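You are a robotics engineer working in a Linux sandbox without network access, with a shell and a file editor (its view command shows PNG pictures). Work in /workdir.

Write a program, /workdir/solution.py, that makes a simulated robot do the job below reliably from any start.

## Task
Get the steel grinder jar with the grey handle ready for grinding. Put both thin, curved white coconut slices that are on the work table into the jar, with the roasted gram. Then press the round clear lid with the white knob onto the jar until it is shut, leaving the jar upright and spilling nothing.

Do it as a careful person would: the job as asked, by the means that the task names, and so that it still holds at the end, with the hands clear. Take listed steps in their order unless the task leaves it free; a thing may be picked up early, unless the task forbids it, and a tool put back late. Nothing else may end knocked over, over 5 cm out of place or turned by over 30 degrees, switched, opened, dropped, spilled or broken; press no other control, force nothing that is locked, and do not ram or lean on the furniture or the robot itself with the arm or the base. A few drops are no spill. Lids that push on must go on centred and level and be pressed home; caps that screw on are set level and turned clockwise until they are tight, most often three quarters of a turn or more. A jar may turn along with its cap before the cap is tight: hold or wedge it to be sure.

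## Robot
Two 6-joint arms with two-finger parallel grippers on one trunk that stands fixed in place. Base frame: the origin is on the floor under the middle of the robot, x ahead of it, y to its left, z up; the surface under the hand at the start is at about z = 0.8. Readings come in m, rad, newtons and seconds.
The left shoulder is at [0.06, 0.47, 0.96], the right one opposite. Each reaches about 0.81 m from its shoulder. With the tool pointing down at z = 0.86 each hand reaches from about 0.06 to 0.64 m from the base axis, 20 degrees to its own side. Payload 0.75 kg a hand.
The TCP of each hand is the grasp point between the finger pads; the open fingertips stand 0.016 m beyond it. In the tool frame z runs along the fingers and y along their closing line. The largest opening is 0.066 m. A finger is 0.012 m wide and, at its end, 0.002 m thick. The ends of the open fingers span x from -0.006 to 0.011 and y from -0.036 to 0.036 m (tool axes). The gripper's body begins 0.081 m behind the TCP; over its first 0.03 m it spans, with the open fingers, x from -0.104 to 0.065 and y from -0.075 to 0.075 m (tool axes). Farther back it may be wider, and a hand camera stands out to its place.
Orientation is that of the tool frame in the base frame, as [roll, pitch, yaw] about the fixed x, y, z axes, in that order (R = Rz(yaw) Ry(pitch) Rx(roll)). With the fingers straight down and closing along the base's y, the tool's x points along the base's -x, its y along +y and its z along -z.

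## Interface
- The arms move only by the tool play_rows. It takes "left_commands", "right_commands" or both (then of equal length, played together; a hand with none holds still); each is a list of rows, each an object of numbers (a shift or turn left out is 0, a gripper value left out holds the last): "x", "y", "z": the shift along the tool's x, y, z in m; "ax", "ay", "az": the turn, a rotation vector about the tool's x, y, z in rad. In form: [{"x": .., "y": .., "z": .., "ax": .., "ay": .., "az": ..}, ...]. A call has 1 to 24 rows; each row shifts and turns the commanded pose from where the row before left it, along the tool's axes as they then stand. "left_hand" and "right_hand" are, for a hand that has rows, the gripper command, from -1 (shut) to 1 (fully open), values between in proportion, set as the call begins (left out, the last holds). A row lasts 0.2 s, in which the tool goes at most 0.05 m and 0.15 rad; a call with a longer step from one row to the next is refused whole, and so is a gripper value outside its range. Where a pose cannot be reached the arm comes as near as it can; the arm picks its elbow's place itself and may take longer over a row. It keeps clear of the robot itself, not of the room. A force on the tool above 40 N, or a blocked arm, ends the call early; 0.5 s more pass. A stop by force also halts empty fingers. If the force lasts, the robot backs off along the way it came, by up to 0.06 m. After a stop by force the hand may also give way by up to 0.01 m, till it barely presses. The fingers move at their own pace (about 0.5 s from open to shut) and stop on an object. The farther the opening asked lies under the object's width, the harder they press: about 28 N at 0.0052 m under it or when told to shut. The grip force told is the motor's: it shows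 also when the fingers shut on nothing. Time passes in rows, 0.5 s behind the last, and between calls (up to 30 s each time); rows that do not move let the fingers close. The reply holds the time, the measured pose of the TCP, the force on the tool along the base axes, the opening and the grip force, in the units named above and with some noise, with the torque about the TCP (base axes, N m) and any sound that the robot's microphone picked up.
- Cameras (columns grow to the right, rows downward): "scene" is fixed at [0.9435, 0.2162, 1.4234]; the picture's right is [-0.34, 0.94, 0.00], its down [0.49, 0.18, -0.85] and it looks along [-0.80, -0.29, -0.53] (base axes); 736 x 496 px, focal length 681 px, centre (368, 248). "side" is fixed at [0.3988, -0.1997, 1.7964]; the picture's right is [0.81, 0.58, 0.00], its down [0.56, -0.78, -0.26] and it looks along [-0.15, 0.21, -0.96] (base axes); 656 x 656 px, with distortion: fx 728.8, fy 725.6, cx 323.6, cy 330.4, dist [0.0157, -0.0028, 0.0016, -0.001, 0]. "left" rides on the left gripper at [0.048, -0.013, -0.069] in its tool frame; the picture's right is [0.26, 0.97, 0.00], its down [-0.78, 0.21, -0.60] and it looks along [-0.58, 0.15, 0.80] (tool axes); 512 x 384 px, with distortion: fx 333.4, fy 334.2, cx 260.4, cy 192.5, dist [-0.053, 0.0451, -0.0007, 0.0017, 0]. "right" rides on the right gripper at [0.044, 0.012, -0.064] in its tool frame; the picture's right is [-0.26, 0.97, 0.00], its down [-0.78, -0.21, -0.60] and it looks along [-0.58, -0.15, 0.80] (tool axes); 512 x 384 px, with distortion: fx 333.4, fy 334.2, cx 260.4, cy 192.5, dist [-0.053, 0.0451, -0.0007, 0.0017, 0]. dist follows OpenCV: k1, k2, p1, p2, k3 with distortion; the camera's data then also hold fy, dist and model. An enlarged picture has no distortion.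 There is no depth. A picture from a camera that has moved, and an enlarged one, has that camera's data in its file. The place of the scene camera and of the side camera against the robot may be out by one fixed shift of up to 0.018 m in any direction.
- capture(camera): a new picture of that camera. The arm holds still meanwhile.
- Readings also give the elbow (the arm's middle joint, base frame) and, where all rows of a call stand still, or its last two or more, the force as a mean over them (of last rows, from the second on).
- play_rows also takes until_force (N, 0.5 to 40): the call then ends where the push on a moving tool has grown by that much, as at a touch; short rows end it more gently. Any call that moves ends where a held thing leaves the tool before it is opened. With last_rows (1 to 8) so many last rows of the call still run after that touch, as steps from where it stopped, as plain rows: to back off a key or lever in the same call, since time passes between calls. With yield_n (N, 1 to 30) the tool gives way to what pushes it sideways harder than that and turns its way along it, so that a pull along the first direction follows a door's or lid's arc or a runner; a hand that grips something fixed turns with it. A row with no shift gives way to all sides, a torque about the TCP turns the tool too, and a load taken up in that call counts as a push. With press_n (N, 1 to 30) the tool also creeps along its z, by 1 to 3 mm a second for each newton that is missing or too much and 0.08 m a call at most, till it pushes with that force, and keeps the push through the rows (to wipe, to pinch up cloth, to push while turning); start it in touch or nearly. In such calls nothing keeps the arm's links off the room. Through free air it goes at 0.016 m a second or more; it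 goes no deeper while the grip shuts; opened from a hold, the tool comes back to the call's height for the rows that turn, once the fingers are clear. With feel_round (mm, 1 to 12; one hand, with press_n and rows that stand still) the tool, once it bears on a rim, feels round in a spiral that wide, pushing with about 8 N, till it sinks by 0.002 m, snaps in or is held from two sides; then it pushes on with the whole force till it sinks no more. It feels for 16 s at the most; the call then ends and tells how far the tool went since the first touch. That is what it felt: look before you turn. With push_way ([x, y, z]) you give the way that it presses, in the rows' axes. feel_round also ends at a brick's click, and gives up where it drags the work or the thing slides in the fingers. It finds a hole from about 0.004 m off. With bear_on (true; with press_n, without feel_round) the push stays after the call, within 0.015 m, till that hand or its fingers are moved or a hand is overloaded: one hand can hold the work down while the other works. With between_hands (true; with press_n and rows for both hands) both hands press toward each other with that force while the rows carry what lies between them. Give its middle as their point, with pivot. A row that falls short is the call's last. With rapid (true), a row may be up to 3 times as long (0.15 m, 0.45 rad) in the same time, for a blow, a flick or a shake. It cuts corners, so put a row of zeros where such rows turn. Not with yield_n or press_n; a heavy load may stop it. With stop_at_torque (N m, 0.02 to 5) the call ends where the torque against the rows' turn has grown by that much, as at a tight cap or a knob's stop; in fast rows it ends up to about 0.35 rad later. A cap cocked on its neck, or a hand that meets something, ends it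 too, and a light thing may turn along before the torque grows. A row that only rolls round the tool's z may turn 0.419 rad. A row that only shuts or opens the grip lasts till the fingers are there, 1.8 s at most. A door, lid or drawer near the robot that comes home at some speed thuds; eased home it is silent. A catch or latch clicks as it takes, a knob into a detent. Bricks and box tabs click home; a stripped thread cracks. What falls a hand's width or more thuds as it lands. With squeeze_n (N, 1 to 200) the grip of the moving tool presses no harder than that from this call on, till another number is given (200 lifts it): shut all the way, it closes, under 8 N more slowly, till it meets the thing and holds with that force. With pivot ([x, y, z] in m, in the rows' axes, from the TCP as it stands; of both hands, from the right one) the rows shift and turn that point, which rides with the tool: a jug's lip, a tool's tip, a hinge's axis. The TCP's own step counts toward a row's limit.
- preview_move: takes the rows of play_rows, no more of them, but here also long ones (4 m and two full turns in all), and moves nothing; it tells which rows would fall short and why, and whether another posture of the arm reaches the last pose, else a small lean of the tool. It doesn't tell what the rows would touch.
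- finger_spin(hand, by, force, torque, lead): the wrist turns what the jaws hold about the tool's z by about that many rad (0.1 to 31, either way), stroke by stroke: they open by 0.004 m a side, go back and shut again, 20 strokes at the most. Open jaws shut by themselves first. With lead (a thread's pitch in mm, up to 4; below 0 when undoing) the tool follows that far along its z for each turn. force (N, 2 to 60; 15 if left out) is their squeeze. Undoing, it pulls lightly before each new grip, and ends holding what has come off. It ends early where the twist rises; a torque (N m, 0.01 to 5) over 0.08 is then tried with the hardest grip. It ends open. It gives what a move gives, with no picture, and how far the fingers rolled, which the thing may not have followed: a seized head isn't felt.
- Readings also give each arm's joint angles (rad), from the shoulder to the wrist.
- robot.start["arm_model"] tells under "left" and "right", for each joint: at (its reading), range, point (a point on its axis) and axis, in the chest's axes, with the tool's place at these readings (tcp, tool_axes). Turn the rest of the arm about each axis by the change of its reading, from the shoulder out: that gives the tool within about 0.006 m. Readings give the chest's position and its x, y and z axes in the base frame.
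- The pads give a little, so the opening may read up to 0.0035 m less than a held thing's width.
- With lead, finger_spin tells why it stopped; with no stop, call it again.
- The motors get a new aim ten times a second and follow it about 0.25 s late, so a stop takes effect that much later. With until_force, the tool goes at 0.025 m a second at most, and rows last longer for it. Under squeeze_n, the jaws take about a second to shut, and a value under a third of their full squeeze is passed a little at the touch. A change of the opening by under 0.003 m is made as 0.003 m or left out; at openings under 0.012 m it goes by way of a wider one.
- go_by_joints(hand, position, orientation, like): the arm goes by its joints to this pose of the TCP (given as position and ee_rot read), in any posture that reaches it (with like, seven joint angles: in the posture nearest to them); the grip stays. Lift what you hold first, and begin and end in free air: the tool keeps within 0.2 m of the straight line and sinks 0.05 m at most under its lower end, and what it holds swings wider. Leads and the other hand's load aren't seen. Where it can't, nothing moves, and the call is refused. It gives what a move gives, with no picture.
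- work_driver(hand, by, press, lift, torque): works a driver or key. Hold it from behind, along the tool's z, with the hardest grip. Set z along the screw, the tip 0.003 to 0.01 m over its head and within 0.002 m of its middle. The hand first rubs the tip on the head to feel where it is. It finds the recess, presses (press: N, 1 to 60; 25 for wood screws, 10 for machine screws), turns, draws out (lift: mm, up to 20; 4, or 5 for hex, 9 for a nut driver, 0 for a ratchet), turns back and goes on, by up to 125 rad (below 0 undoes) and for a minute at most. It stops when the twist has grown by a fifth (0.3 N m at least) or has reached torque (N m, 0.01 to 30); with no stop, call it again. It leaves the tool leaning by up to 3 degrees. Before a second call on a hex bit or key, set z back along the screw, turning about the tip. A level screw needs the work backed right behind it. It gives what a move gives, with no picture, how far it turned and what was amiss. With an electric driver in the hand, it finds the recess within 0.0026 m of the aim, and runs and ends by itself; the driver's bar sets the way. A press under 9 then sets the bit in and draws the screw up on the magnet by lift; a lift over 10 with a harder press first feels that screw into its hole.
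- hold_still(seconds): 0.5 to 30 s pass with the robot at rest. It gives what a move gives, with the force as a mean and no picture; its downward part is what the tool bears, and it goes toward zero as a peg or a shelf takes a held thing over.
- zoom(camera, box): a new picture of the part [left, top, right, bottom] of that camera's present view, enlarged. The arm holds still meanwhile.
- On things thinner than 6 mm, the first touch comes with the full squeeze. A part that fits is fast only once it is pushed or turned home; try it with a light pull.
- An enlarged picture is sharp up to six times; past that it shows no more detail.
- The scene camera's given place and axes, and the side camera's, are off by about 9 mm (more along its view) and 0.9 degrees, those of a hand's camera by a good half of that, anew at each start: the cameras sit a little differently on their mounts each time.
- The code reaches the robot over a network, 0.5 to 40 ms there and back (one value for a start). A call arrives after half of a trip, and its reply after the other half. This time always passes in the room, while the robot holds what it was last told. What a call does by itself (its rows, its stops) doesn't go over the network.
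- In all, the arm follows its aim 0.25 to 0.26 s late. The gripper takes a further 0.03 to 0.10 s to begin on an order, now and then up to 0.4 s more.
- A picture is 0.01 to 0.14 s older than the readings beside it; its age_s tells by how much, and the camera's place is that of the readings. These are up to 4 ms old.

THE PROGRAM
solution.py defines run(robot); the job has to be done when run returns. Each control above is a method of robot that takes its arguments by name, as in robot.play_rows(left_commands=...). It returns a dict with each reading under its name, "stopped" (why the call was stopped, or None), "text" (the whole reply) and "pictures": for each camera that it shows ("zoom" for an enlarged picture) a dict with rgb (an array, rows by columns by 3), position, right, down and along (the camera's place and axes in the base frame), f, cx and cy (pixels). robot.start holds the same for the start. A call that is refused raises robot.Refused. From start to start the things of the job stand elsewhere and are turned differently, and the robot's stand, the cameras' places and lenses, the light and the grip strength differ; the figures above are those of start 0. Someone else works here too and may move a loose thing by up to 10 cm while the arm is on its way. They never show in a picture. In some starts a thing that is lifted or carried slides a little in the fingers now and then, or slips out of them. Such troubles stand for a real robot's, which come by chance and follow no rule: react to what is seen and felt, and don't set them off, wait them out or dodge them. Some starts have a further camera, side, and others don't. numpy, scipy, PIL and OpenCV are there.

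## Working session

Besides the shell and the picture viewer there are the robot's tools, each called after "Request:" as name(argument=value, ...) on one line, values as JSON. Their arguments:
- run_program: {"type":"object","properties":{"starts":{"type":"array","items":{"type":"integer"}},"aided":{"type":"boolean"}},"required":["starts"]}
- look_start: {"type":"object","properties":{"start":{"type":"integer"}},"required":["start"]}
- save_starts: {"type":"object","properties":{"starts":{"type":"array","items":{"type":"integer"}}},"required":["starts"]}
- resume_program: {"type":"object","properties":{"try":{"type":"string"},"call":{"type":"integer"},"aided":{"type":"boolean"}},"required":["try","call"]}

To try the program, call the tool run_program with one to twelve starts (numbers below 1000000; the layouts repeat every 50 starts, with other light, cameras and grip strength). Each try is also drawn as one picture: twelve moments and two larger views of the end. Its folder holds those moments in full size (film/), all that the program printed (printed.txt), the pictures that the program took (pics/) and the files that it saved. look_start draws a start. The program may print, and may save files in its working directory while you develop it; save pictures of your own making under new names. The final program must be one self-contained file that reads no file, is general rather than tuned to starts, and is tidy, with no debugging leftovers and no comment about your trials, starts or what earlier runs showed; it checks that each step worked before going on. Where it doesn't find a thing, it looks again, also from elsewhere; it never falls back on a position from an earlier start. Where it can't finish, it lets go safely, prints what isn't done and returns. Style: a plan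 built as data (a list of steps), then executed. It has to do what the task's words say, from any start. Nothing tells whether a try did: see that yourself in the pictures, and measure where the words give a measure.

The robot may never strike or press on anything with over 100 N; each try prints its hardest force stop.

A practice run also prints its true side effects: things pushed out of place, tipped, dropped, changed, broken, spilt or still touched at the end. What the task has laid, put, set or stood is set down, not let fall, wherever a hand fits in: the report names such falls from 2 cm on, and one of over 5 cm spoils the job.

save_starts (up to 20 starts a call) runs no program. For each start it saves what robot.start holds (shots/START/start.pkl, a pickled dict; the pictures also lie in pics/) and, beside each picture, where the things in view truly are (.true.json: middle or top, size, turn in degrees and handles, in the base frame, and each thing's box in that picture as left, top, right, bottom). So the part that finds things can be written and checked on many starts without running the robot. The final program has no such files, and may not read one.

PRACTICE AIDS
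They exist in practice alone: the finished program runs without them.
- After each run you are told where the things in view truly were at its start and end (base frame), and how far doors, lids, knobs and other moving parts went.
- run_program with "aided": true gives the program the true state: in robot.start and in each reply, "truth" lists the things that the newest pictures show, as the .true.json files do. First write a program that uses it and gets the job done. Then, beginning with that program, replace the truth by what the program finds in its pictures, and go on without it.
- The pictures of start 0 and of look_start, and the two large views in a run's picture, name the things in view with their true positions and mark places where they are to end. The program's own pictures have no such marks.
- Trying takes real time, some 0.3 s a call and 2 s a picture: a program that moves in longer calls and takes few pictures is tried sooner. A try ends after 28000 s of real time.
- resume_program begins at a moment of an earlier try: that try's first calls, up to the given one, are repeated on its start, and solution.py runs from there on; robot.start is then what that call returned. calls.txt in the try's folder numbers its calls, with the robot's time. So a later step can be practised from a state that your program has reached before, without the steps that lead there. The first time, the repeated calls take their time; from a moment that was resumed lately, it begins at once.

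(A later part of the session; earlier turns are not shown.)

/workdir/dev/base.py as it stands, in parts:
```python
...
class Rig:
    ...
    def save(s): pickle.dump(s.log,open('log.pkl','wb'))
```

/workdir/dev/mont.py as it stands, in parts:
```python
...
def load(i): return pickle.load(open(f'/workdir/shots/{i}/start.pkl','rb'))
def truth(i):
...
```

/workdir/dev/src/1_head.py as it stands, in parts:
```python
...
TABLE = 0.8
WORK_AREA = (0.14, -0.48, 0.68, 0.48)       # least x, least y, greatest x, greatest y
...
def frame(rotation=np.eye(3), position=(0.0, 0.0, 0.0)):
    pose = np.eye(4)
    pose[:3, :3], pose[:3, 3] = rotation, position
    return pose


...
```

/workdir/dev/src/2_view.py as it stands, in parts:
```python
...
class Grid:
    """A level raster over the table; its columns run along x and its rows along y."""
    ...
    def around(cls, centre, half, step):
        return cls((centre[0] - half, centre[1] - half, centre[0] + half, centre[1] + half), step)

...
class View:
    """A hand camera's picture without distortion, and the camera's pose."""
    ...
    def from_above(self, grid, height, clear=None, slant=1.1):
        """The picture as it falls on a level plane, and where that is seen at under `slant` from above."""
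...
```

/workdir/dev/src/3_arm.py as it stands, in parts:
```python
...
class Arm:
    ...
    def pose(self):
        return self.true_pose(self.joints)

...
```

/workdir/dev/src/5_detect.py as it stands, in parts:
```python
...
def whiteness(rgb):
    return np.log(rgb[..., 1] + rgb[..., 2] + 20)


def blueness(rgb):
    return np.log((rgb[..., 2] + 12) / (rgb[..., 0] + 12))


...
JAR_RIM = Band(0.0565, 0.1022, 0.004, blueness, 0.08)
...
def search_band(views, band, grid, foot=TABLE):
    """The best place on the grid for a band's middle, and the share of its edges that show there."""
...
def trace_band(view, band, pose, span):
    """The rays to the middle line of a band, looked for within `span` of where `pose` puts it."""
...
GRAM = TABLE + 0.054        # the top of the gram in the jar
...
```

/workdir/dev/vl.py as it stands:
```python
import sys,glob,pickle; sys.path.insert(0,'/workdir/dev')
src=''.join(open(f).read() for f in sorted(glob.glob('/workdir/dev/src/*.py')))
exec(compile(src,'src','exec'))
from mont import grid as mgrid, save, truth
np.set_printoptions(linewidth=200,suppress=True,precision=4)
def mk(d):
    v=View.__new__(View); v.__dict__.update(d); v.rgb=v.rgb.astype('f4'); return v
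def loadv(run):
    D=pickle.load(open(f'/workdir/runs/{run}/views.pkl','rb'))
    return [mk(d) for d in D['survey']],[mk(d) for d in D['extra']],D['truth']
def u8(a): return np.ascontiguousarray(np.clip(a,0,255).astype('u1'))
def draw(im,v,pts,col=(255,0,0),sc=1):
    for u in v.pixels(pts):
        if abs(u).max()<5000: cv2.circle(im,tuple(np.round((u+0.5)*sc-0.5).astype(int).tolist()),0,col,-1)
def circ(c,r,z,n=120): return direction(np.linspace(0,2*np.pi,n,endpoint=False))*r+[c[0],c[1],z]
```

Request:
run_program(starts=[0], aided=true)

```text
start 0: the program ran to its end; ended at 936 s after 348 calls; force stops 0; side effects: coconut broken; coconut was dropped, not set down; coconut slice was let fall 23 cm into its place; picture: runs/015_start0/film.png
truly, at the start (base frame, m): coconut slice middle [0.488, -0.195, 0.803], turned -31.0 degrees; grinder jar middle [0.295, 0.026, 0.856], turned 11.0 degrees; coconut slice middle [0.281, -0.123, 0.803], turned 107.0 degrees; lid latch middle [0.223, 0.012, 0.904], slid to 0.0 (shut 0.0, open 0.009); jar spindle middle [0.317, 0.03, 0.831], turned to -0.0 degrees (shut 0.0, open 360.0); grinder jar lid middle [0.39, 0.2, 0.823], turned -90.0 degrees
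truly, at the end (base frame, m): coconut slice middle [0.315, 0.054, 0.858], turned 0.0 degrees; grinder jar middle [0.294, 0.022, 0.856], turned 10.0 degrees; coconut slice middle [0.301, -0.484, 0.801], turned -108.0 degrees; dough ball middle [0.549, -0.486, 0.816]; dough ball middle [0.555, -0.41, 0.816]; grinder jar lid middle [0.39, 0.2, 0.823], turned -90.0 degrees; small steel plate middle [0.575, -0.45, 0.809], turned -90.0 degrees
truly, parts that move: lid latch slides from 0 (shut) to 9 (open) mm: 0 at the start, 0 to 0 on the way, 0 at the end; jar spindle turns from 0 (shut) to 360 (open) degrees: -0 at the start, -0 to 1.7 on the way, 1.7 at the end; pulse button slides from 0 (shut) to 4 (open) mm: -0 at the start, -0 to -0 on the way, -0 at the end; speed dial turns from 0 (shut) to 135 (open) degrees: 0 at the start, 0 to 0 on the way, 0 at the end; drive coupler turns from 0 (shut) to 360 (open) degrees: -0 at the start, -0 to -0 on the way, -0 at the end
put the first slice into the jar: it has slipped from the fingers
press the lid shut: the jar is no longer in sight
press the lid shut: the jar is not in sight
press the lid shut: the jar is no longer in sight
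press the lid shut: the jar is no longer in sight
press the lid shut: the jar is not in sight
press the lid shut: the jar is no longer in sight
Not done: press the lid shut; take the hands clear.
```

```bash
cd /workdir; awk '$1>100 && $1<330' runs/015_start0/log.txt | cut -c1-170 | head -150
```

```text
 101.0      r [ 358.1  -59.6 1002.2] F [ -8.2 -10.1  -2. ] w 0.0659  
 104.3      r [ 340.9  -40.1 1000.5] F [-12.8 -20.   -8.1] w 0.0659  
 109.7      r [ 290.3 -337.1 1052. ] F [10.5  6.8  4.1] w 0.0659  
 113.6      r [ 257.4 -499.9 1076.8] F [ 3.4  0.8 -7.5] w 0.0659  
 113.6 calib 6.2s 46 [0.82 1.07]
 113.6   fit 12 jar 2 (array([317.9,  28.1, 800. ]), array([0., 0.]))
 113.6   fit 12 lid 2 (array([390. , 195.7, 800. ]), array([0., 0.]))
 113.6 pick 0.6s right [ 274.9 -123.4  816. ] pitch 0 roll 0 twist -2.6 cost 0.5
 125.2      l [ 256.9  253.5 1117.2] F [-7.4  7.8 -7.2] w 0.0659  
 127.0      r [ 257.  -498.  1075.6] F [ 2.8  1.3 -3.6] w 0.0222  
 132.3      r [ 262.  -297.4 1029.8] F [-7.9 -6.8 -6. ] w 0.0222  
 137.4      r [ 272.2 -118.5  988.7] F [ -6.3 -13.6  -4.8] w 0.0222  
 137.4 look 12 right matched 521 touch [ 0.2  1.2  0.7 -0.7 -0.5  0.5]
 137.4 look 13 left matched 336 touch [ 0.8 -0.2 -0.1 -1.6 -1.  -0. ]
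 137.4   fit 2 jar 2 (array([317.2,  28.4, 800. ]), array([0., 0.]))
 137.4 jar True [317.2  28.4]
 139.8      r [ 274.5 -121.   933.5] F [0.1 2.4 6.2] w 0.0222  
 142.1      r [ 275.4 -124.2  844.3] F [0.5 3.3 5.6] w 0.0222  
 142.1 look 14 right matched 125 touch [-0.4  0.9  2.1  0.7  0.6  0.4]
 142.1 shows True
 143.6      r [ 275.3 -123.9  826.4] F [3.2 2.3 5.9] w 0.0222  
 144.5      r [ 274.7 -124.2  822.9] F [ 0.2 -1.4  4.9] w 0.0222  
 145.4      r [ 274.9 -123.9  819.4] F [ 0.2 -0.5  6.1] w 0.0222  
 146.4      r [ 274.5 -121.7  817.4] F [2.5 3.  5.6] w 0.0222  
 147.3      r [ 274.3 -122.5  815.7] F [ 2.9  7.2 10.9] w 0.0222  
 148.3      r [ 274.1 -122.8  815.6] F [-8.8 -7.3  4. ] w 0.0222  
 149.2      r [ 274.8 -123.1  815.8] F [-8.3 -8.4  5.2] w 0.0218  
 150.1      r [ 275.  -123.1  815.8] F [ -9.9 -11.5   7.7] w 0.0218  
 150.1 lowered [0.2 0.4 0.8 0.4 0.3 4.2]
 151.7      r [ 275.9 -123.2  815.9] F [-4.5 -1.6 12.5] w 0.0056  
 151.7       truth coconut slice0.043 [ 0.282 -0.125  0.805] 17 97.0
 154.2      r [ 275.6 -127.2  867.9] F [-0.9 -0.1 -9.9] w 0.003  
 154.2       truth coconut slice0.043 [ 0.28  -0.129  0.859] 44 93.0
 156.7      r [ 276.4 -123.8  990.4] F [ 1.3  0.5 -8.4] w 0.0015  
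 156.7       truth coconut slice0.043 [ 0.278 -0.125  0.984] 80 88.0
 160.7      l [ 257.3  499.7 1085.2] F [ 2.4 -0.3  6. ] w 0.0659  
 160.7       truth coconut slice0.043 [ 0.278 -0.124  0.985] 81 88.0
 162.0      l [ 257.1  500.  1084.9] F [ 0.  -0.6  4.5] w 0.0659  
 162.0       truth coconut slice0.043 [ 0.278 -0.124  0.986] 81 88.0
 167.3      r [ 267.9 -329.4 1045.9] F [10.3  8.8  4.3] w 0.0015  
 167.3       truth coconut slice0.043 [ 0.267 -0.329  1.038] 81 137.0
 172.3      r [ 256.2 -500.9 1079.4] F [-4.6  2.5 -9.1] w 0.0015  
 172.3       truth coconut slice0.043 [ 0.254 -0.503  1.072] 81 177.0
 174.8      r [ 256.3 -500.2 1079.6] F [-2.5  2.5 -3.9] w 0.0659  ['heard: thud']
 174.8       truth coconut slice0.043 [ 0.301 -0.484  0.801] 12 -108.0
 179.4      l [ 202.6  317.6 1096.1] F [-5.   7.  -7.6] w 0.0659  
 179.4 look 15 left matched 856 touch [ 0.8 -1.8  0.2 -1.   0.1 -0. ]
 182.3      l [ 219.   127.9 1079.2] F [-7.7 15.  -9.5] w 0.0659  
 182.3 look 16 left matched 936 touch [ 0.5  0.4 -0.3  0.5  0.1 -0.7]
 188.1      l [ 332.   319.8 1076.5] F [12.2 -9.4  6.9] w 0.0659  
 191.6      l [ 377.3  410.9 1079.3] F [ 0.5 -0.9 -4.1] w 0.0659  
 191.6 look 17 left matched 1031 touch [-0.  -1.4 -0.1 -0.5  0.3  0.7]
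 194.9      l [358.9 248.9 997.1] F [-10.5   8.8  -3.8] w 0.0659  
 194.9 look 18 left matched 895 touch [-0.5  0.1  0.6 -0.1  0.5 -0.2]
 200.8      l [ 501.6  268.  1020.4] F [-9.   4.9 -1.4] w 0.0659  
 201.5      l [ 501.8  268.  1020.5] F [-8.9  4.2 -0.8] w 0.0659  
 201.5 look 19 left matched 1042 touch [-0.7 -0.9 -0.6 -0.6  0.3 -0.2]
 207.2      l [ 454.1  207.5 1005.4] F [12.8 -7.9  5. ] w 0.0659  
 212.5      l [ 360.   111.9 1003.3] F [-11.4  13.9  -5.2] w 0.0659  
 216.1      l [ 340.7   91.5 1002.1] F [-5.9  8.1 -1.5] w 0.0659  
 216.1 look 20 left matched 946 touch [-0.2 -0.3  0.1 -0.4  0.1 -0.1]
 221.8      l [ 286.4  364.3 1053.5] F [11.8 -6.1  3.8] w 0.0659  
 225.5      l [ 257.6  501.  1075.9] F [ 1.9 -1.8 -9.6] w 0.0659  
 230.1      r [ 202.8 -318.8 1099.7] F [ -6.4  -7.1 -10. ] w 0.0659  
 230.1 look 21 right matched 776 touch [0.9 1.4 0.2 0.8 0.5 0.4]
 233.2      r [ 217.4 -127.9 1079.2] F [ -8.4 -15.7  -8.6] w 0.0659  
 233.2 look 22 right matched 868 touch [ 0.8 -0.1 -0.2 -0.2 -0.1 -0.2]
 239.0      r [ 334.  -319.5 1077. ] F [13.1  9.   8.1] w 0.0659  
 242.6      r [ 378.1 -409.9 1080.1] F [-2.9 -0.1 -6.5] w 0.0659  
 242.6 look 23 right matched 1014 touch [-0.2  1.7 -0.4 -0.4  0.5  0.1]
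 245.9      r [ 360.9 -249.9  998.4] F [-7.6 -6.8 -1. ] w 0.0659  
 245.9 look 24 right matched 908 touch [ 0.2  0.4  0.5 -0.1 -0.7  0.1]
 251.7      r [ 500.6 -267.  1019.1] F [-14.9  -5.5  -4.2] w 0.0659  
 251.7 look 25 right matched 973 touch [-1.2  1.  -0.4  0.4 -0.  -0.7]
 257.5      r [ 452.4 -206.2 1004.6] F [11.2  5.7  1.8] w 0.0659  
 262.8      r [ 359.2 -112.4 1003. ] F [ -7.6 -10.8  -3.5] w 0.0659  
 266.4      r [ 340.6  -91.2 1002. ] F [-12.8 -16.   -6.6] w 0.0659  
 266.4 look 26 right matched 998 touch [-0.6 -0.1  0.1 -0.  -0.7  0.1]
 272.2      r [ 287.3 -365.3 1052.6] F [11.4  6.1  4.2] w 0.0659  
 275.9      r [ 256.9 -500.  1075.9] F [ 4.8  1.3 -5.9] w 0.0659  
 275.9   fit 12 jar 2 (array([317.8,  28.1, 800. ]), array([0., 0.]))
 275.9   fit 12 lid 2 (array([390. , 195.7, 800. ]), array([0., 0.]))
 275.9 survey 7.9s jar [317.8  28.1] -168 lid [390.  195.7 800. ] [([479.2, -196.4], [35.0, 55.1, 7.5], 0.46), ([537.1, -390.7], [49.1, 55.2, 8.8], 0.39)]
 275.9 pick 0.8s right [ 481.9 -197.8  816. ] pitch 0 roll 0 twist -1.1 cost 0.2
 282.9      l [ 255.1  253.6 1117.9] F [-7.7  7.3 -7.8] w 0.0659  
 284.5      r [ 256.7 -500.6 1077.7] F [ 4.3  0.3 -2.1] w 0.0218  
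 289.8      r [ 480.1 -188.2  987.1] F [-19.5 -13.1  -6.9] w 0.0218  
 289.8 look 27 right matched 456 touch [-2.9 -0.7 -0.6 -0.8  1.9 -0.4]
 289.8 look 28 left matched 351 touch [ 0.6 -0.1 -0.  -1.6 -1.6 -0. ]
 289.8   fit 2 jar 2 (array([317.3,  28.4, 800. ]), array([0., 0.]))
 289.8 jar True [317.3  28.4]
 292.1      r [ 481.7 -196.3  934.8] F [1.8 0.7 5.9] w 0.0218  
 294.4      r [ 482.2 -196.7  843.4] F [2.7 2.2 6.4] w 0.0218  
 294.4 look 29 right matched 117 touch [-3.7 -0.3  1.2 -0.2  0.7  0.3]
 294.4 shows True
 295.9      r [ 481.2 -196.9  827. ] F [2.5 1.7 6.1] w 0.0218  
 296.8      r [ 481.7 -197.9  824. ] F [2.6 3.5 5.4] w 0.0218  
 297.8      r [ 480.9 -198.3  819. ] F [-17.9 -10.4   1.9] w 0.0218  
 298.7      r [ 481.8 -198.   816.2] F [-5.8 -2.9  4.3] w 0.0218  
 300.2      r [ 482.5 -197.6  815.5] F [14.9 10.5 -1.1] w 0.0218  
 300.2 lowered [0.6 0.2 0.5 3.3 0.  0.6]
 301.8      r [ 483.1 -197.3  815.5] F [16.  11.  -0.2] w 0.0063  
 301.8       truth coconut slice0.052 [ 0.488 -0.196  0.805] 12 -32.0
 303.9      r [ 480.5 -199.2  867.2] F [ 1.1  1.7 -8.3] w 0.0059  
 303.9       truth coconut slice0.052 [ 0.486 -0.198  0.857] 12 -32.0
 306.4      r [ 482.9 -199.   990.4] F [-0.8  0.8 -8.8] w 0.0059  
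 306.4       truth coconut slice0.052 [ 0.488 -0.198  0.98 ] 12 -31.0
 311.4      r [314.3  30.4 999.4] F [-14.9 -26.6  -9.7] w 0.0059  
 311.4       truth coconut slice0.052 [0.317 0.035 0.99 ] 9 13.0
 311.4 look 30 right matched 364 touch [-0.1 -2.9  0.  -0.1 -1.  -0.4]
 311.4 look 31 left matched 332 touch [ 1.   0.2  0.  -1.6 -0.7 -0.3]
 311.4   fit 2 jar 2 (array([318. ,  28.2, 800. ]), array([0., 0.]))
 311.4 jar True [318.   28.2]
 311.4 bring 1.1s (array([-0. , 11.6, 80.8]), 'pitch', 0, 'roll', 10, 'twist -0.8')
 314.2      r [319.7  40.  938.9] F [-0.1 -0.5  5.2] w 0.0059  
 314.2       truth coconut slice0.052 [0.319 0.047 0.931] 10 13.0
 316.3      r [317.8  40.4 896.1] F [3.3 4.3 5.1] w 0.0059  
 316.3       truth coconut slice0.052 [0.317 0.048 0.888] 10 13.0
 317.2      r [318.6  40.1 892.3] F [2.2 3.8 5.5] w 0.0059  
 317.2       truth coconut slice0.052 [0.317 0.047 0.884] 10 13.0
 318.2      r [317.4  40.  886.6] F [2.3 3.6 5.4] w 0.0059  
 318.2       truth coconut slice0.052 [0.316 0.047 0.878] 10 13.0
 319.1      r [317.7  40.1 881.3] F [1.8 3.4 4.9] w 0.0059  
 319.1       truth coconut slice0.052 [0.316 0.047 0.873] 10 13.0
 320.1      r [317.5  39.6 878.9] F [2.8 5.7 5.5] w 0.0059  
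 320.1       truth coconut slice0.052 [0.316 0.047 0.871] 10 13.0
 320.1 lowered [-0.5 -0.3 -1.9  0.2 -0.   4.9]
 322.1      r [317.2  39.8 878.2] F [4.  6.3 2.3] w 0.0181  
 322.1       truth coconut slice0.052 [0.315 0.056 0.858] 22 1.0
 322.1       truth jar spindle [0.317 0.029 0.831] None None
 324.2      r [317.   37.7 907.3] F [ 0.2 -1.5 -8.2] w 0.0181  
 324.2       truth coconut slice0.052 [0.315 0.054 0.858] 23 1.0
 324.2       truth jar spindle [0.317 0.026 0.831] None None
 326.3      r [310.5  32.  996.2] F [12.6 22.8  3.3] w 0.0181  
 328.1      r [310.8  32.1 997.9] F [ 6.6 10.9 -2.1] w 0.0659  
```

```bash
cd /workdir; awk '$1>=326 && $1<560' runs/015_start0/log.txt | grep -v ' F \[' | cut -c1-200 | head -50; cat > /tmp/a.py <<'E'
exec(open('dev/vl.py').read())
S,X,T=loadv('015_start0')
save('dev/a.png',mgrid([u8(X[i].rgb) for i in (12,13,14,29,30,31,32,33,34)],3))
E
python3 /tmp/a.py
```

```text
 332.9 look 32 right matched 602 touch [ 0.5 -1.2  0.5  0.5 -0.8 -0.5]
 332.9 look 33 left matched 333 touch [ 0.7  0.3 -0.2 -1.8 -1.7 -0.4]
 332.9   fit 2 jar 2 (array([318.2,  24.2, 800. ]), array([0., 0.]))
 332.9 jar False [318.2  24.2]
 332.9 count 2 472.5
 332.9 pick 0.0s left [390.5 193.8 845. ] pitch 0 roll 0 twist -0.6 cost 0.0
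 346.3 look 34 left matched 933 touch [-1.   0.6  0.4  0.3  0.6 -0.3]
 346.3 look 35 right matched 207 touch [ 1.7  0.9  0.5 -0.7 -2.9 -0.5]
 346.3   fit 2 jar 2 None
 346.3   fit 2 jar 2 None
 346.3 !! check_jar the jar is no longer in sight
 362.2 look 36 left matched 611 touch [ 1.  -2.   0.3 -2.1 -0.4 -0.2]
 365.6 look 37 left matched 852 touch [ 0.7 -0.5  0.1 -0.1 -0.6 -0.5]
 375.2 look 38 left matched 844 touch [ 0.  -1.7 -0.1 -1.1  0.1  0.6]
 378.8 look 39 left matched 868 touch [ 0.  -0.6  0.9 -0.6 -0.2 -0.2]
 384.5 look 40 left matched 909 touch [-0.5 -1.3  0.  -0.8  0.2 -0.5]
 399.3 look 41 left matched 950 touch [ 0.3 -1.2  0.7 -1.2 -0.1 -0.3]
 412.6 look 42 right matched 464 touch [ 1.1  1.9  0.5  0.6 -0.7  0.4]
 415.9 look 43 right matched 679 touch [1.  0.3 0.6 0.1 0.4 0.1]
 425.6 look 44 right matched 843 touch [ 0.2  1.9 -0.2  0.8  1.1 -0. ]
 429.1 look 45 right matched 858 touch [0.4 0.6 0.7 1.3 0.2 0.5]
 435.6 look 46 right matched 854 touch [-1.   1.3 -0.1  0.2 -0.3  0.2]
 450.4 look 47 right matched 848 touch [-0.3  0.9  0.5 -0.  -0.1  0.4]
 459.6   fit 12 lid 2 (array([390. , 195.8, 800. ]), array([0., 0.]))
 459.6 !! survey the jar is not in sight
 469.7 look 48 left matched 1110 touch [ 0.7 -1.3 -0.1 -0.5 -0.1 -0.5]
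 472.6 look 49 left matched 962 touch [ 0.5  0.9 -0.5  0.2  0.3 -0.2]
 481.4 look 50 left matched 1269 touch [-0.2 -1.  -0.   0.2 -0.3  0.5]
 484.6 look 51 left matched 980 touch [-0.3  0.7  0.3  0.2 -0.1 -0.2]
 490.4 look 52 left matched 1218 touch [-0.7 -0.  -0.4 -0.   0.3 -0.3]
 504.7 look 53 left matched 885 touch [-0.1  0.6  0.   0.1 -0.1  0.1]
 519.5 look 54 right matched 963 touch [0.8 1.5 0.3 0.6 0.2 0.1]
 522.5 look 55 right matched 976 touch [ 0.9 -0.9 -0.4 -0.6  0.1 -0.5]
 531.4 look 56 right matched 1195 touch [-0.2  1.  -0.4  0.3 -0.1 -0.4]
 534.5 look 57 right matched 955 touch [ 0.5 -0.2  0.6  0.3 -0.1  0.7]
 540.3 look 58 right matched 1114 touch [-1.3  0.4 -0.4  0.4  0.8 -0.2]
 554.9 look 59 right matched 1023 touch [-0.6 -0.8 -0.1 -0.6 -0.2  0.4]
```

View /workdir/dev/a.png

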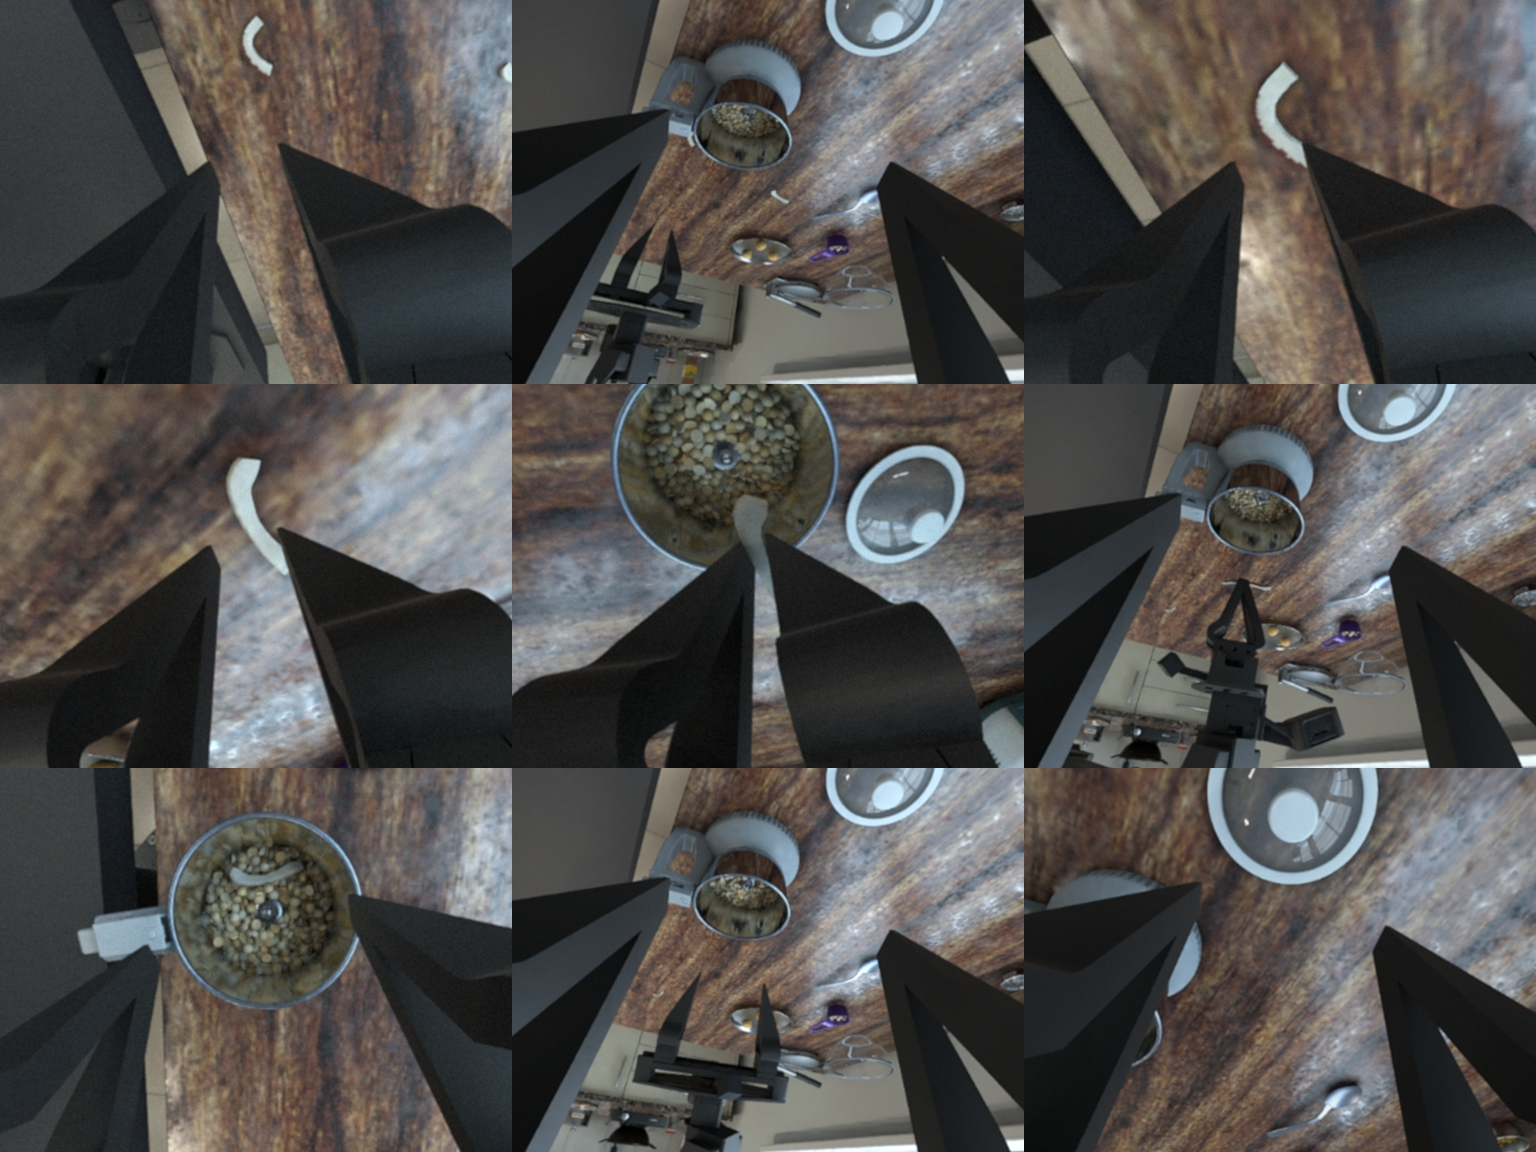

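```bash
cd /workdir; grep -n -E " (149|150|151)\.[0-9] s" runs/015_start0/calls.txt; cat > solution.py <<'E'
import numpy as np
from scipy.spatial.transform import Rotation as Ro
def run(robot):
    st={'r':robot.start}
    def say(tag):
        r=st['r']; t=[t for t in r['truth'] if t['name']=='coconut slice' and t['size'][0]<0.05]
        print(tag,r['t'],r['right_position'][2],r['right_gripper_width'],r['right_finger_force'],r['stopped'],[(x['centre'],x['tilt'],x['yaw']) for x in t])
    def go(d,n=1,**k):
        R=Ro.from_euler('xyz',st['r']['right_ee_rot']).as_matrix(); v=R.T@np.array(d)/n
        st['r']=robot.play_rows(right_commands=[dict(zip('xyz',v.tolist()))]*n+[{}],**k)
    for sq in (3,6,12):
        go([0,0,0],8,right_hand=-1,squeeze_n=sq); say('shut %d'%sq)
        go([0,0,0.04],6); say('up')
        for k in range(3): st['r']=robot.hold_still(seconds=10); say('hold')
        go([0,0,-0.04],8); say('down')
        go([0,0,0],4,right_hand=-0.33); say('open')
    go([0,0,0.08],6)
    go([0,0,0],8,right_hand=-1); say('empty')
    go([0,0,0],8,right_hand=-1,squeeze_n=4); say('empty')
E
```

```text
58:58 149.2 s play_rows
59:59 150.1 s play_rows
60:60 151.7 s play_rows
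```

Request:
resume_program(try="015_start0", call=59, aided=true)

```text
start 0: the program ran to its end; ended at 287 s after 24 calls; force stops 0; side effects: none; picture: runs/016_start0/film.png
truly, at the start (base frame, m): coconut slice middle [0.488, -0.195, 0.803], turned -31.0 degrees; grinder jar middle [0.295, 0.026, 0.856], turned 11.0 degrees; coconut slice middle [0.281, -0.123, 0.803], turned 107.0 degrees; lid latch middle [0.223, 0.012, 0.904], slid to 0.0 (shut 0.0, open 0.009); jar spindle middle [0.317, 0.03, 0.831], turned to -0.0 degrees (shut 0.0, open 360.0); grinder jar lid middle [0.39, 0.2, 0.823], turned -90.0 degrees
truly, at the end (base frame, m): coconut slice middle [0.488, -0.195, 0.803], turned -31.0 degrees; grinder jar middle [0.295, 0.026, 0.856], turned 11.0 degrees; coconut slice middle [0.268, -0.14, 0.803], turned 88.0 degrees; lid latch middle [0.223, 0.012, 0.904], slid to 0.0 (shut 0.0, open 0.009); jar spindle middle [0.317, 0.03, 0.831], turned to -0.0 degrees (shut 0.0, open 360.0); grinder jar lid middle [0.39, 0.2, 0.823], turned -90.0 degrees; tablespoon middle [0.621, -0.145, 0.809], turned -101.0 degrees; dough ball middle [0.555, -0.41, 0.816]; small steel plate middle [0.575, -0.45, 0.809], turned -90.0 degrees
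truly, parts that move: lid latch slides from 0 (shut) to 9 (open) mm: 0 at the start, 0 to 0 on the way, 0 at the end; jar spindle turns from 0 (shut) to 360 (open) degrees: -0 at the start, -0 to -0 on the way, -0 at the end
shut 3 157.3 0.8155 0.02 3.0 None [([0.281, -0.123, 0.803], 8, 107.0)]
up 159.2 0.8359 0.0 19.1 None [([0.277, -0.127, 0.803], 8, 97.0)]
hold 169.7 0.8397 0.0 19.7 None [([0.277, -0.127, 0.803], 8, 97.0)]
hold 180.2 0.8413 0.0 19.1 None [([0.277, -0.127, 0.803], 8, 97.0)]
hold 190.7 0.8424 0.0 19.5 None [([0.277, -0.127, 0.803], 8, 97.0)]
down 193.1 0.8188 0.0 19.8 None [([0.277, -0.127, 0.803], 8, 97.0)]
open 195.6 0.8194 0.0218 0.1 None [([0.271, -0.127, 0.803], 9, 93.0)]
shut 6 199.1 0.8195 0.0 16.2 None [([0.28, -0.128, 0.803], 8, 92.0)]
up 201.1 0.8364 0.0 16.3 None [([0.279, -0.132, 0.803], 8, 92.0)]
hold 211.6 0.8397 0.0 15.9 None [([0.279, -0.132, 0.803], 8, 92.0)]
hold 222.1 0.842 0.0 16.5 None [([0.279, -0.132, 0.803], 8, 92.0)]
hold 232.6 0.8434 0.0 16.1 None [([0.279, -0.132, 0.803], 8, 92.0)]
down 234.9 0.8189 0.0 16.0 None [([0.279, -0.132, 0.803], 9, 92.0)]
open 237.5 0.8194 0.0218 0.1 None [([0.273, -0.132, 0.803], 10, 90.0)]
shut 12 240.6 0.8191 0.0 7.7 None [([0.277, -0.132, 0.803], 8, 89.0)]
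up 242.5 0.8362 0.0 7.4 None [([0.276, -0.138, 0.803], 8, 88.0)]
hold 253.1 0.8394 0.0 7.1 None [([0.276, -0.138, 0.803], 8, 88.0)]
hold 263.6 0.8415 0.0 7.4 None [([0.276, -0.138, 0.803], 8, 88.0)]
hold 274.1 0.843 0.0 7.1 None [([0.276, -0.138, 0.803], 8, 88.0)]
down 276.4 0.8188 0.0 7.5 None [([0.276, -0.138, 0.803], 8, 88.0)]
open 279.0 0.8193 0.0218 0.1 None [([0.269, -0.138, 0.803], 10, 88.0)]
empty 284.2 0.8791 0.0 2.5 None [([0.268, -0.14, 0.803], 8, 88.0)]
empty 286.5 0.8796 0.0 3.0 None [([0.268, -0.14, 0.803], 8, 88.0)]
```

```bash
cd /workdir; cat > solution.py <<'E'
import numpy as np
from scipy.spatial.transform import Rotation as Ro
def run(robot):
    st={'r':robot.start}
    def say(tag):
        r=st['r']; t=[t for t in r['truth'] if t['name']=='coconut slice' and t['size'][0]<0.05]
        print(tag,r['t'],r['right_position'][2],r['right_wrist_force'][2],r['right_gripper_width'],r['right_finger_force'],r['stopped'],[(x['centre'],x['tilt'],x['yaw']) for x in t])
    def go(d,n=1,**k):
        R=Ro.from_euler('xyz',st['r']['right_ee_rot']).as_matrix(); v=R.T@np.array(d)/n
        st['r']=robot.play_rows(right_commands=[dict(zip('xyz',v.tolist()))]*n+[{}],**k)
    say('s')
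    for sq in (7,10,15):
        go([0,0,0],8,right_hand=-1,squeeze_n=sq); say('shut %d'%sq)
        go([0,0,0.04],6); say('up')
        for k in range(2): st['r']=robot.hold_still(seconds=15); say('hold')
        go([0,0,-0.036],8)
        for k in range(6):
            if st['r']['right_position'][2]<0.8160: break
            go([0,0,-0.002])
        say('down')
        go([0,0,0],4,right_hand=-0.33,squeeze_n=200); say('open')
    go([0,0,0.08],6)
E
```

```text
(no output)
```

Request:
resume_program(try="015_start0", call=59, aided=true)

```text
start 0: the program ran to its end; ended at 282 s after 26 calls; force stops 0; side effects: none; picture: runs/017_start0/film.png
truly, at the start (base frame, m): coconut slice middle [0.488, -0.195, 0.803], turned -31.0 degrees; grinder jar middle [0.295, 0.026, 0.856], turned 11.0 degrees; coconut slice middle [0.281, -0.123, 0.803], turned 107.0 degrees; lid latch middle [0.223, 0.012, 0.904], slid to 0.0 (shut 0.0, open 0.009); jar spindle middle [0.317, 0.03, 0.831], turned to -0.0 degrees (shut 0.0, open 360.0); grinder jar lid middle [0.39, 0.2, 0.823], turned -90.0 degrees
truly, at the end (base frame, m): coconut slice middle [0.488, -0.195, 0.803], turned -31.0 degrees; grinder jar middle [0.295, 0.026, 0.856], turned 11.0 degrees; coconut slice middle [0.274, -0.121, 0.801], turned 81.0 degrees; lid latch middle [0.223, 0.012, 0.904], slid to 0.0 (shut 0.0, open 0.009); jar spindle middle [0.317, 0.03, 0.831], turned to -0.0 degrees (shut 0.0, open 360.0); grinder jar lid middle [0.39, 0.2, 0.823], turned -90.0 degrees; tablespoon middle [0.621, -0.145, 0.809], turned -101.0 degrees; dough ball middle [0.555, -0.41, 0.816]; small steel plate middle [0.575, -0.45, 0.809], turned -90.0 degrees
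truly, parts that move: lid latch slides from 0 (shut) to 9 (open) mm: 0 at the start, 0 to 0 on the way, 0 at the end; jar spindle turns from 0 (shut) to 360 (open) degrees: -0 at the start, -0 to -0 on the way, -0 at the end
s 150.1 0.8153 7.9 0.0218 0.1 None [([0.281, -0.123, 0.803], 8, 107.0)]
shut 7 154.1 0.8155 9.9 0.0092 5.7 None [([0.283, -0.125, 0.804], 14, 99.0)]
up 156.0 0.836 -10.1 0.003 6.5 None [([0.274, -0.132, 0.827], 93, 87.0)]
hold 171.5 0.8409 -5.6 0.003 6.7 None [([0.275, -0.13, 0.832], 93, 87.0)]
hold 187.0 0.8434 -3.8 0.003 6.4 None [([0.276, -0.129, 0.835], 94, 87.0)]
down 193.9 0.8157 14.3 0.003 7.6 None [([0.281, -0.121, 0.813], 95, 86.0)]
open 196.3 0.8158 0.3 0.0218 0.1 None [([0.27, -0.122, 0.801], 172, 76.0)]
shut 10 199.6 0.8158 0.3 0.0081 11.6 None [([0.274, -0.122, 0.802], 177, 79.0)]
up 201.6 0.8296 -10.5 0.0081 11.6 None [([0.268, -0.132, 0.816], 178, 79.0)]
hold 217.1 0.8341 -6.2 0.0081 11.4 None [([0.27, -0.13, 0.821], 178, 79.0)]
hold 232.6 0.8366 -4.0 0.0081 11.6 None [([0.27, -0.129, 0.823], 178, 79.0)]
down 234.9 0.8159 11.5 0.0081 11.5 None [([0.274, -0.123, 0.802], 177, 79.0)]
open 237.5 0.816 -0.3 0.0222 0.1 None [([0.274, -0.123, 0.801], 172, 80.0)]
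shut 15 240.4 0.816 -1.4 0.0081 16.2 None [([0.274, -0.123, 0.802], 174, 80.0)]
up 242.3 0.8333 -9.2 0.0081 15.9 None [([0.269, -0.131, 0.819], 175, 80.0)]
hold 257.8 0.8378 -5.8 0.0078 15.5 None [([0.27, -0.128, 0.824], 175, 80.0)]
hold 273.4 0.8403 -4.2 0.0078 15.2 None [([0.271, -0.127, 0.826], 175, 80.0)]
down 277.5 0.8158 9.9 0.0078 15.0 None [([0.274, -0.122, 0.802], 169, 81.0)]
open 280.1 0.8158 0.0 0.0226 0.0 None [([0.274, -0.121, 0.801], 172, 81.0)]
```

```bash
cd /workdir
cat > /tmp/a.py <<'E'
exec(open('dev/vl.py').read())
S,X,T=loadv('015_start0')
jar=frame(position=[.3182,.0242,.8]); ims=[]
g=Grid.around(jar[:2,3],0.06,0.0004); rgb,seen=X[32].from_above(g,GRAM+0.003)
ims+=[u8(rgb*1.6),np.repeat(u8((whiteness(rgb)-np.median(whiteness(rgb)))*200+100)[...,None],3,2),np.repeat(u8((blueness(rgb)-np.median(blueness(rgb)))*400+100)[...,None],3,2)]
gr=whiteness(rgb); r=np.sqrt(cv2.GaussianBlur((gr-cv2.GaussianBlur(gr,(0,0),2.5))**2,(0,0),3)); ims+=[np.repeat(u8(r*2500)[...,None],3,2)]
g=Grid.around(jar[:2,3],0.09,0.0006)
for i in (35,33,36,37,39,41,43,45):
    rgb,seen=X[i].from_above(g,TABLE+.1022); print(i,search_band([X[i]],JAR_RIM,Grid.around(jar[:2,3],0.01,0.002)),len(trace_band(X[i],JAR_RIM,jar,0.002)))
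    ims.append(u8(rgb*1.4))
print(search_band(X[36:48],JAR_RIM,Grid(WORK_AREA,0.002)),search_band(X[0:12],JAR_RIM,Grid(WORK_AREA,0.002)))
save('dev/a.png',mgrid(ims,4))
E
python3 /tmp/a.py
```

```text
35 (array([0.3182, 0.0242]), 0.3818649649620056) 29
33 (array([0.3162, 0.0242]), 0.4494890868663788) 45
36 (array([0.3082, 0.0142]), 0.0) 0
37 (array([0.3182, 0.0242]), 0.29918360710144043) 13
39 (array([0.3142, 0.0262]), 0.34311243891716003) 25
41 (array([0.3082, 0.0142]), 0.0) 0
43 (array([0.3242, 0.0202]), 6.064270450718798e-19) 0
45 (array([0.3182, 0.0242]), 0.14940206706523895) 0
(array([0.318, 0.024]), 0.2539325952529907) (array([0.318, 0.028]), 0.4561334252357483)
```

View /workdir/dev/a.png

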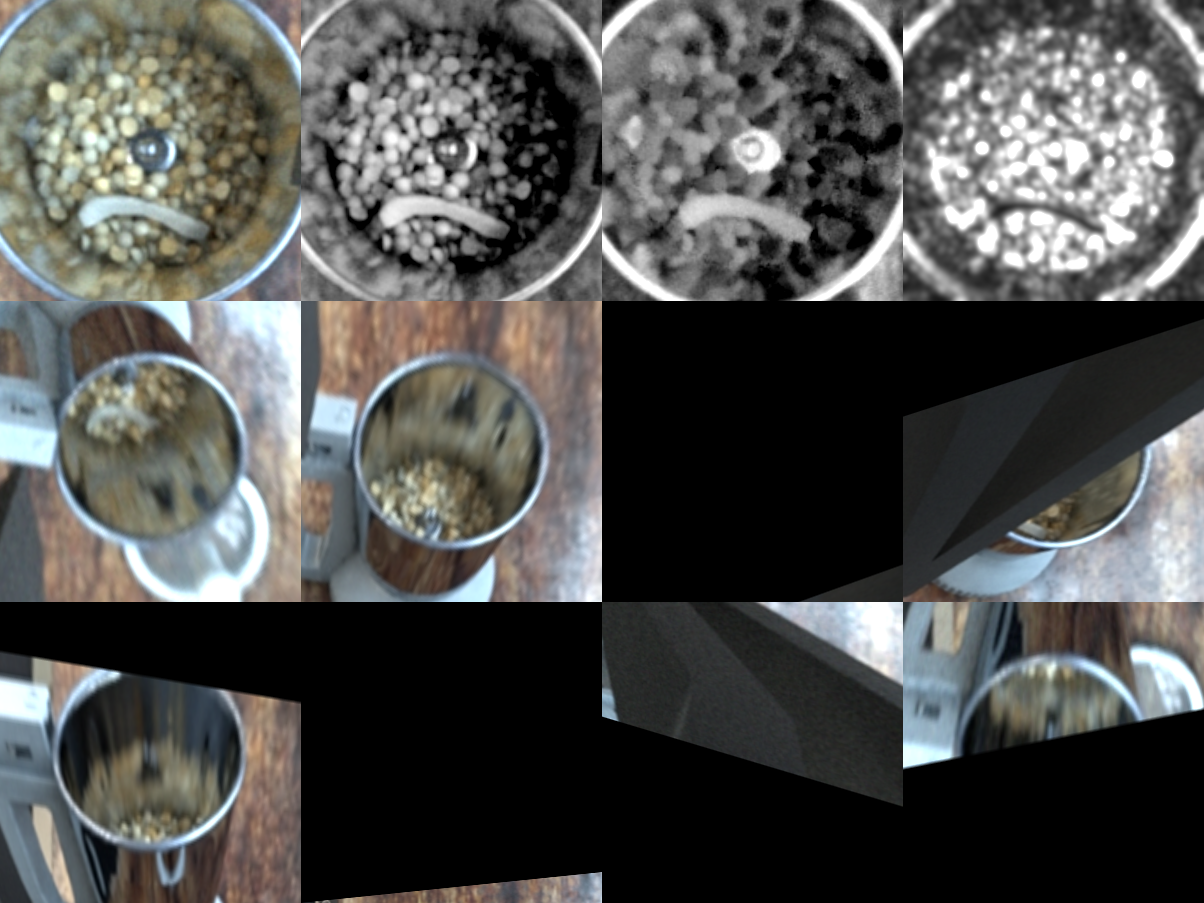

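```bash
cd /workdir; cat > /tmp/a.py <<'E'
exec(open('dev/vl.py').read())
from mont import load
ims=[]
for i in range(30):
    s=load(i); p=s['pictures']['scene']; v=View(p,0); T=truth(i); j=[t for t in T if t['name']=='grinder jar'][0]; h=np.array(j['handles'][0][:2]); c=np.array(j['centre'][:2]); c=c+(c-h)/np.linalg.norm(c-h)*0.023
    G=Grid((0.16,-0.3,0.6,0.3),0.002); xy,sc=search_band([v],JAR_RIM,G)
    d=v.pose[:3,3]-[*c,.9]
    print(i,v.pose[:3,3].round(2),p['f'],p['rgb'].shape[:2],'dist' in p,'slant %.0f'%np.degrees(np.arctan2(np.hypot(*d[:2]),d[2])),((xy-c)*1e3).round(),round(sc,2))
    rgb,seen=v.from_above(Grid.around(xy,0.11,0.001),.9022); ims.append(u8(rgb))
save('dev/a.png',mgrid(ims,6))
E
python3 /tmp/a.py
```

```text
0 [0.94 0.22 1.42] 681.4 (496, 736) False slant 51 [-22.  -5.] 0.25
1 [ 1.   -0.24  1.73] 681.4 (496, 736) False slant 41 [-9.  3.] 0.49
2 [0.84 0.04 1.51] 635.1 (496, 736) False slant 38 [14. -8.] 0.5
3 [-0.2  -0.4   1.41] 681.4 (496, 736) False slant 53 [19. -2.] 0.32
4 [0.65 0.28 1.61] 602.6 (496, 736) False slant 33 [-8.  6.] 0.31
5 [0.56 0.51 1.54] 681.4 (496, 736) False slant 35 [  4. -20.] 0.44
6 [0.72 0.39 1.49] 622.5 (496, 736) False slant 40 [-2. -8.] 0.53
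7 [0.82 0.35 1.63] 632.6 (496, 736) False slant 41 [-15.  -2.] 0.49
8 [0.61 0.38 1.63] 681.4 (496, 736) False slant 33 [13. -3.] 0.47
9 [ 0.74 -0.52  1.88] 681.4 (496, 736) False slant 36 [-20.  -0.] 0.51
10 [0.79 0.26 1.59] 624.5 (496, 736) False slant 37 [-8. 14.] 0.34
11 [-0.14 -0.55  1.43] 681.4 (496, 736) False slant 54 [ 4. -4.] 0.23
12 [ 0.74 -0.42  1.47] 546.9 (496, 736) False slant 45 [-11.  29.] 0.35
13 [ 0.64 -0.33  1.6 ] 531.2 (496, 736) False slant 35 [ 4. -1.] 0.5
14 [ 0.78 -0.07  1.63] 606.5 (496, 736) False slant 25 [ 6. -4.] 0.33
15 [ 0.85 -0.24  1.63] 567.4 (496, 736) False slant 39 [-23. -18.] 0.26
16 [ 0.7  -0.3   1.58] 509.4 (496, 736) False slant 39 [-14.  10.] 0.33
17 [0.32 0.65 1.42] 681.4 (496, 736) False slant 49 [ -9. -15.] 0.4
18 [0.75 0.45 1.9 ] 681.4 (496, 736) False slant 30 [-14. -35.] 0.29
19 [0.58 0.6  1.42] 674.9 (496, 736) False slant 46 [-25.   7.] 0.44
20 [ 0.68 -0.47  1.55] 521.7 (496, 736) False slant 41 [16. 11.] 0.46
21 [ 0.67 -0.27  1.56] 602.8 (496, 736) False slant 35 [1. 9.] 0.4
22 [-0.03  0.38  1.61] 681.4 (496, 736) False slant 35 [8. 5.] 0.45
23 [0.78 0.36 1.43] 597.5 (496, 736) False slant 47 [-28.  -3.] 0.21
24 [-0.21 -0.31  1.57] 681.4 (496, 736) False slant 41 [-15.  11.] 0.49
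25 [ 0.9  -0.27  1.94] 681.4 (496, 736) False slant 31 [8. 2.] 0.35
26 [ 0.99 -0.6   2.18] 681.4 (496, 736) False slant 37 [-16.  -6.] 0.37
27 [ 0.6  -0.61  1.91] 681.4 (496, 736) False slant 32 [-13. -10.] 0.43
28 [-0.1  -0.4   1.49] 681.4 (496, 736) False slant 45 [13.  9.] 0.41
29 [0.57 0.35 1.57] 570.2 (496, 736) False slant 28 [6. 4.] 0.43
```

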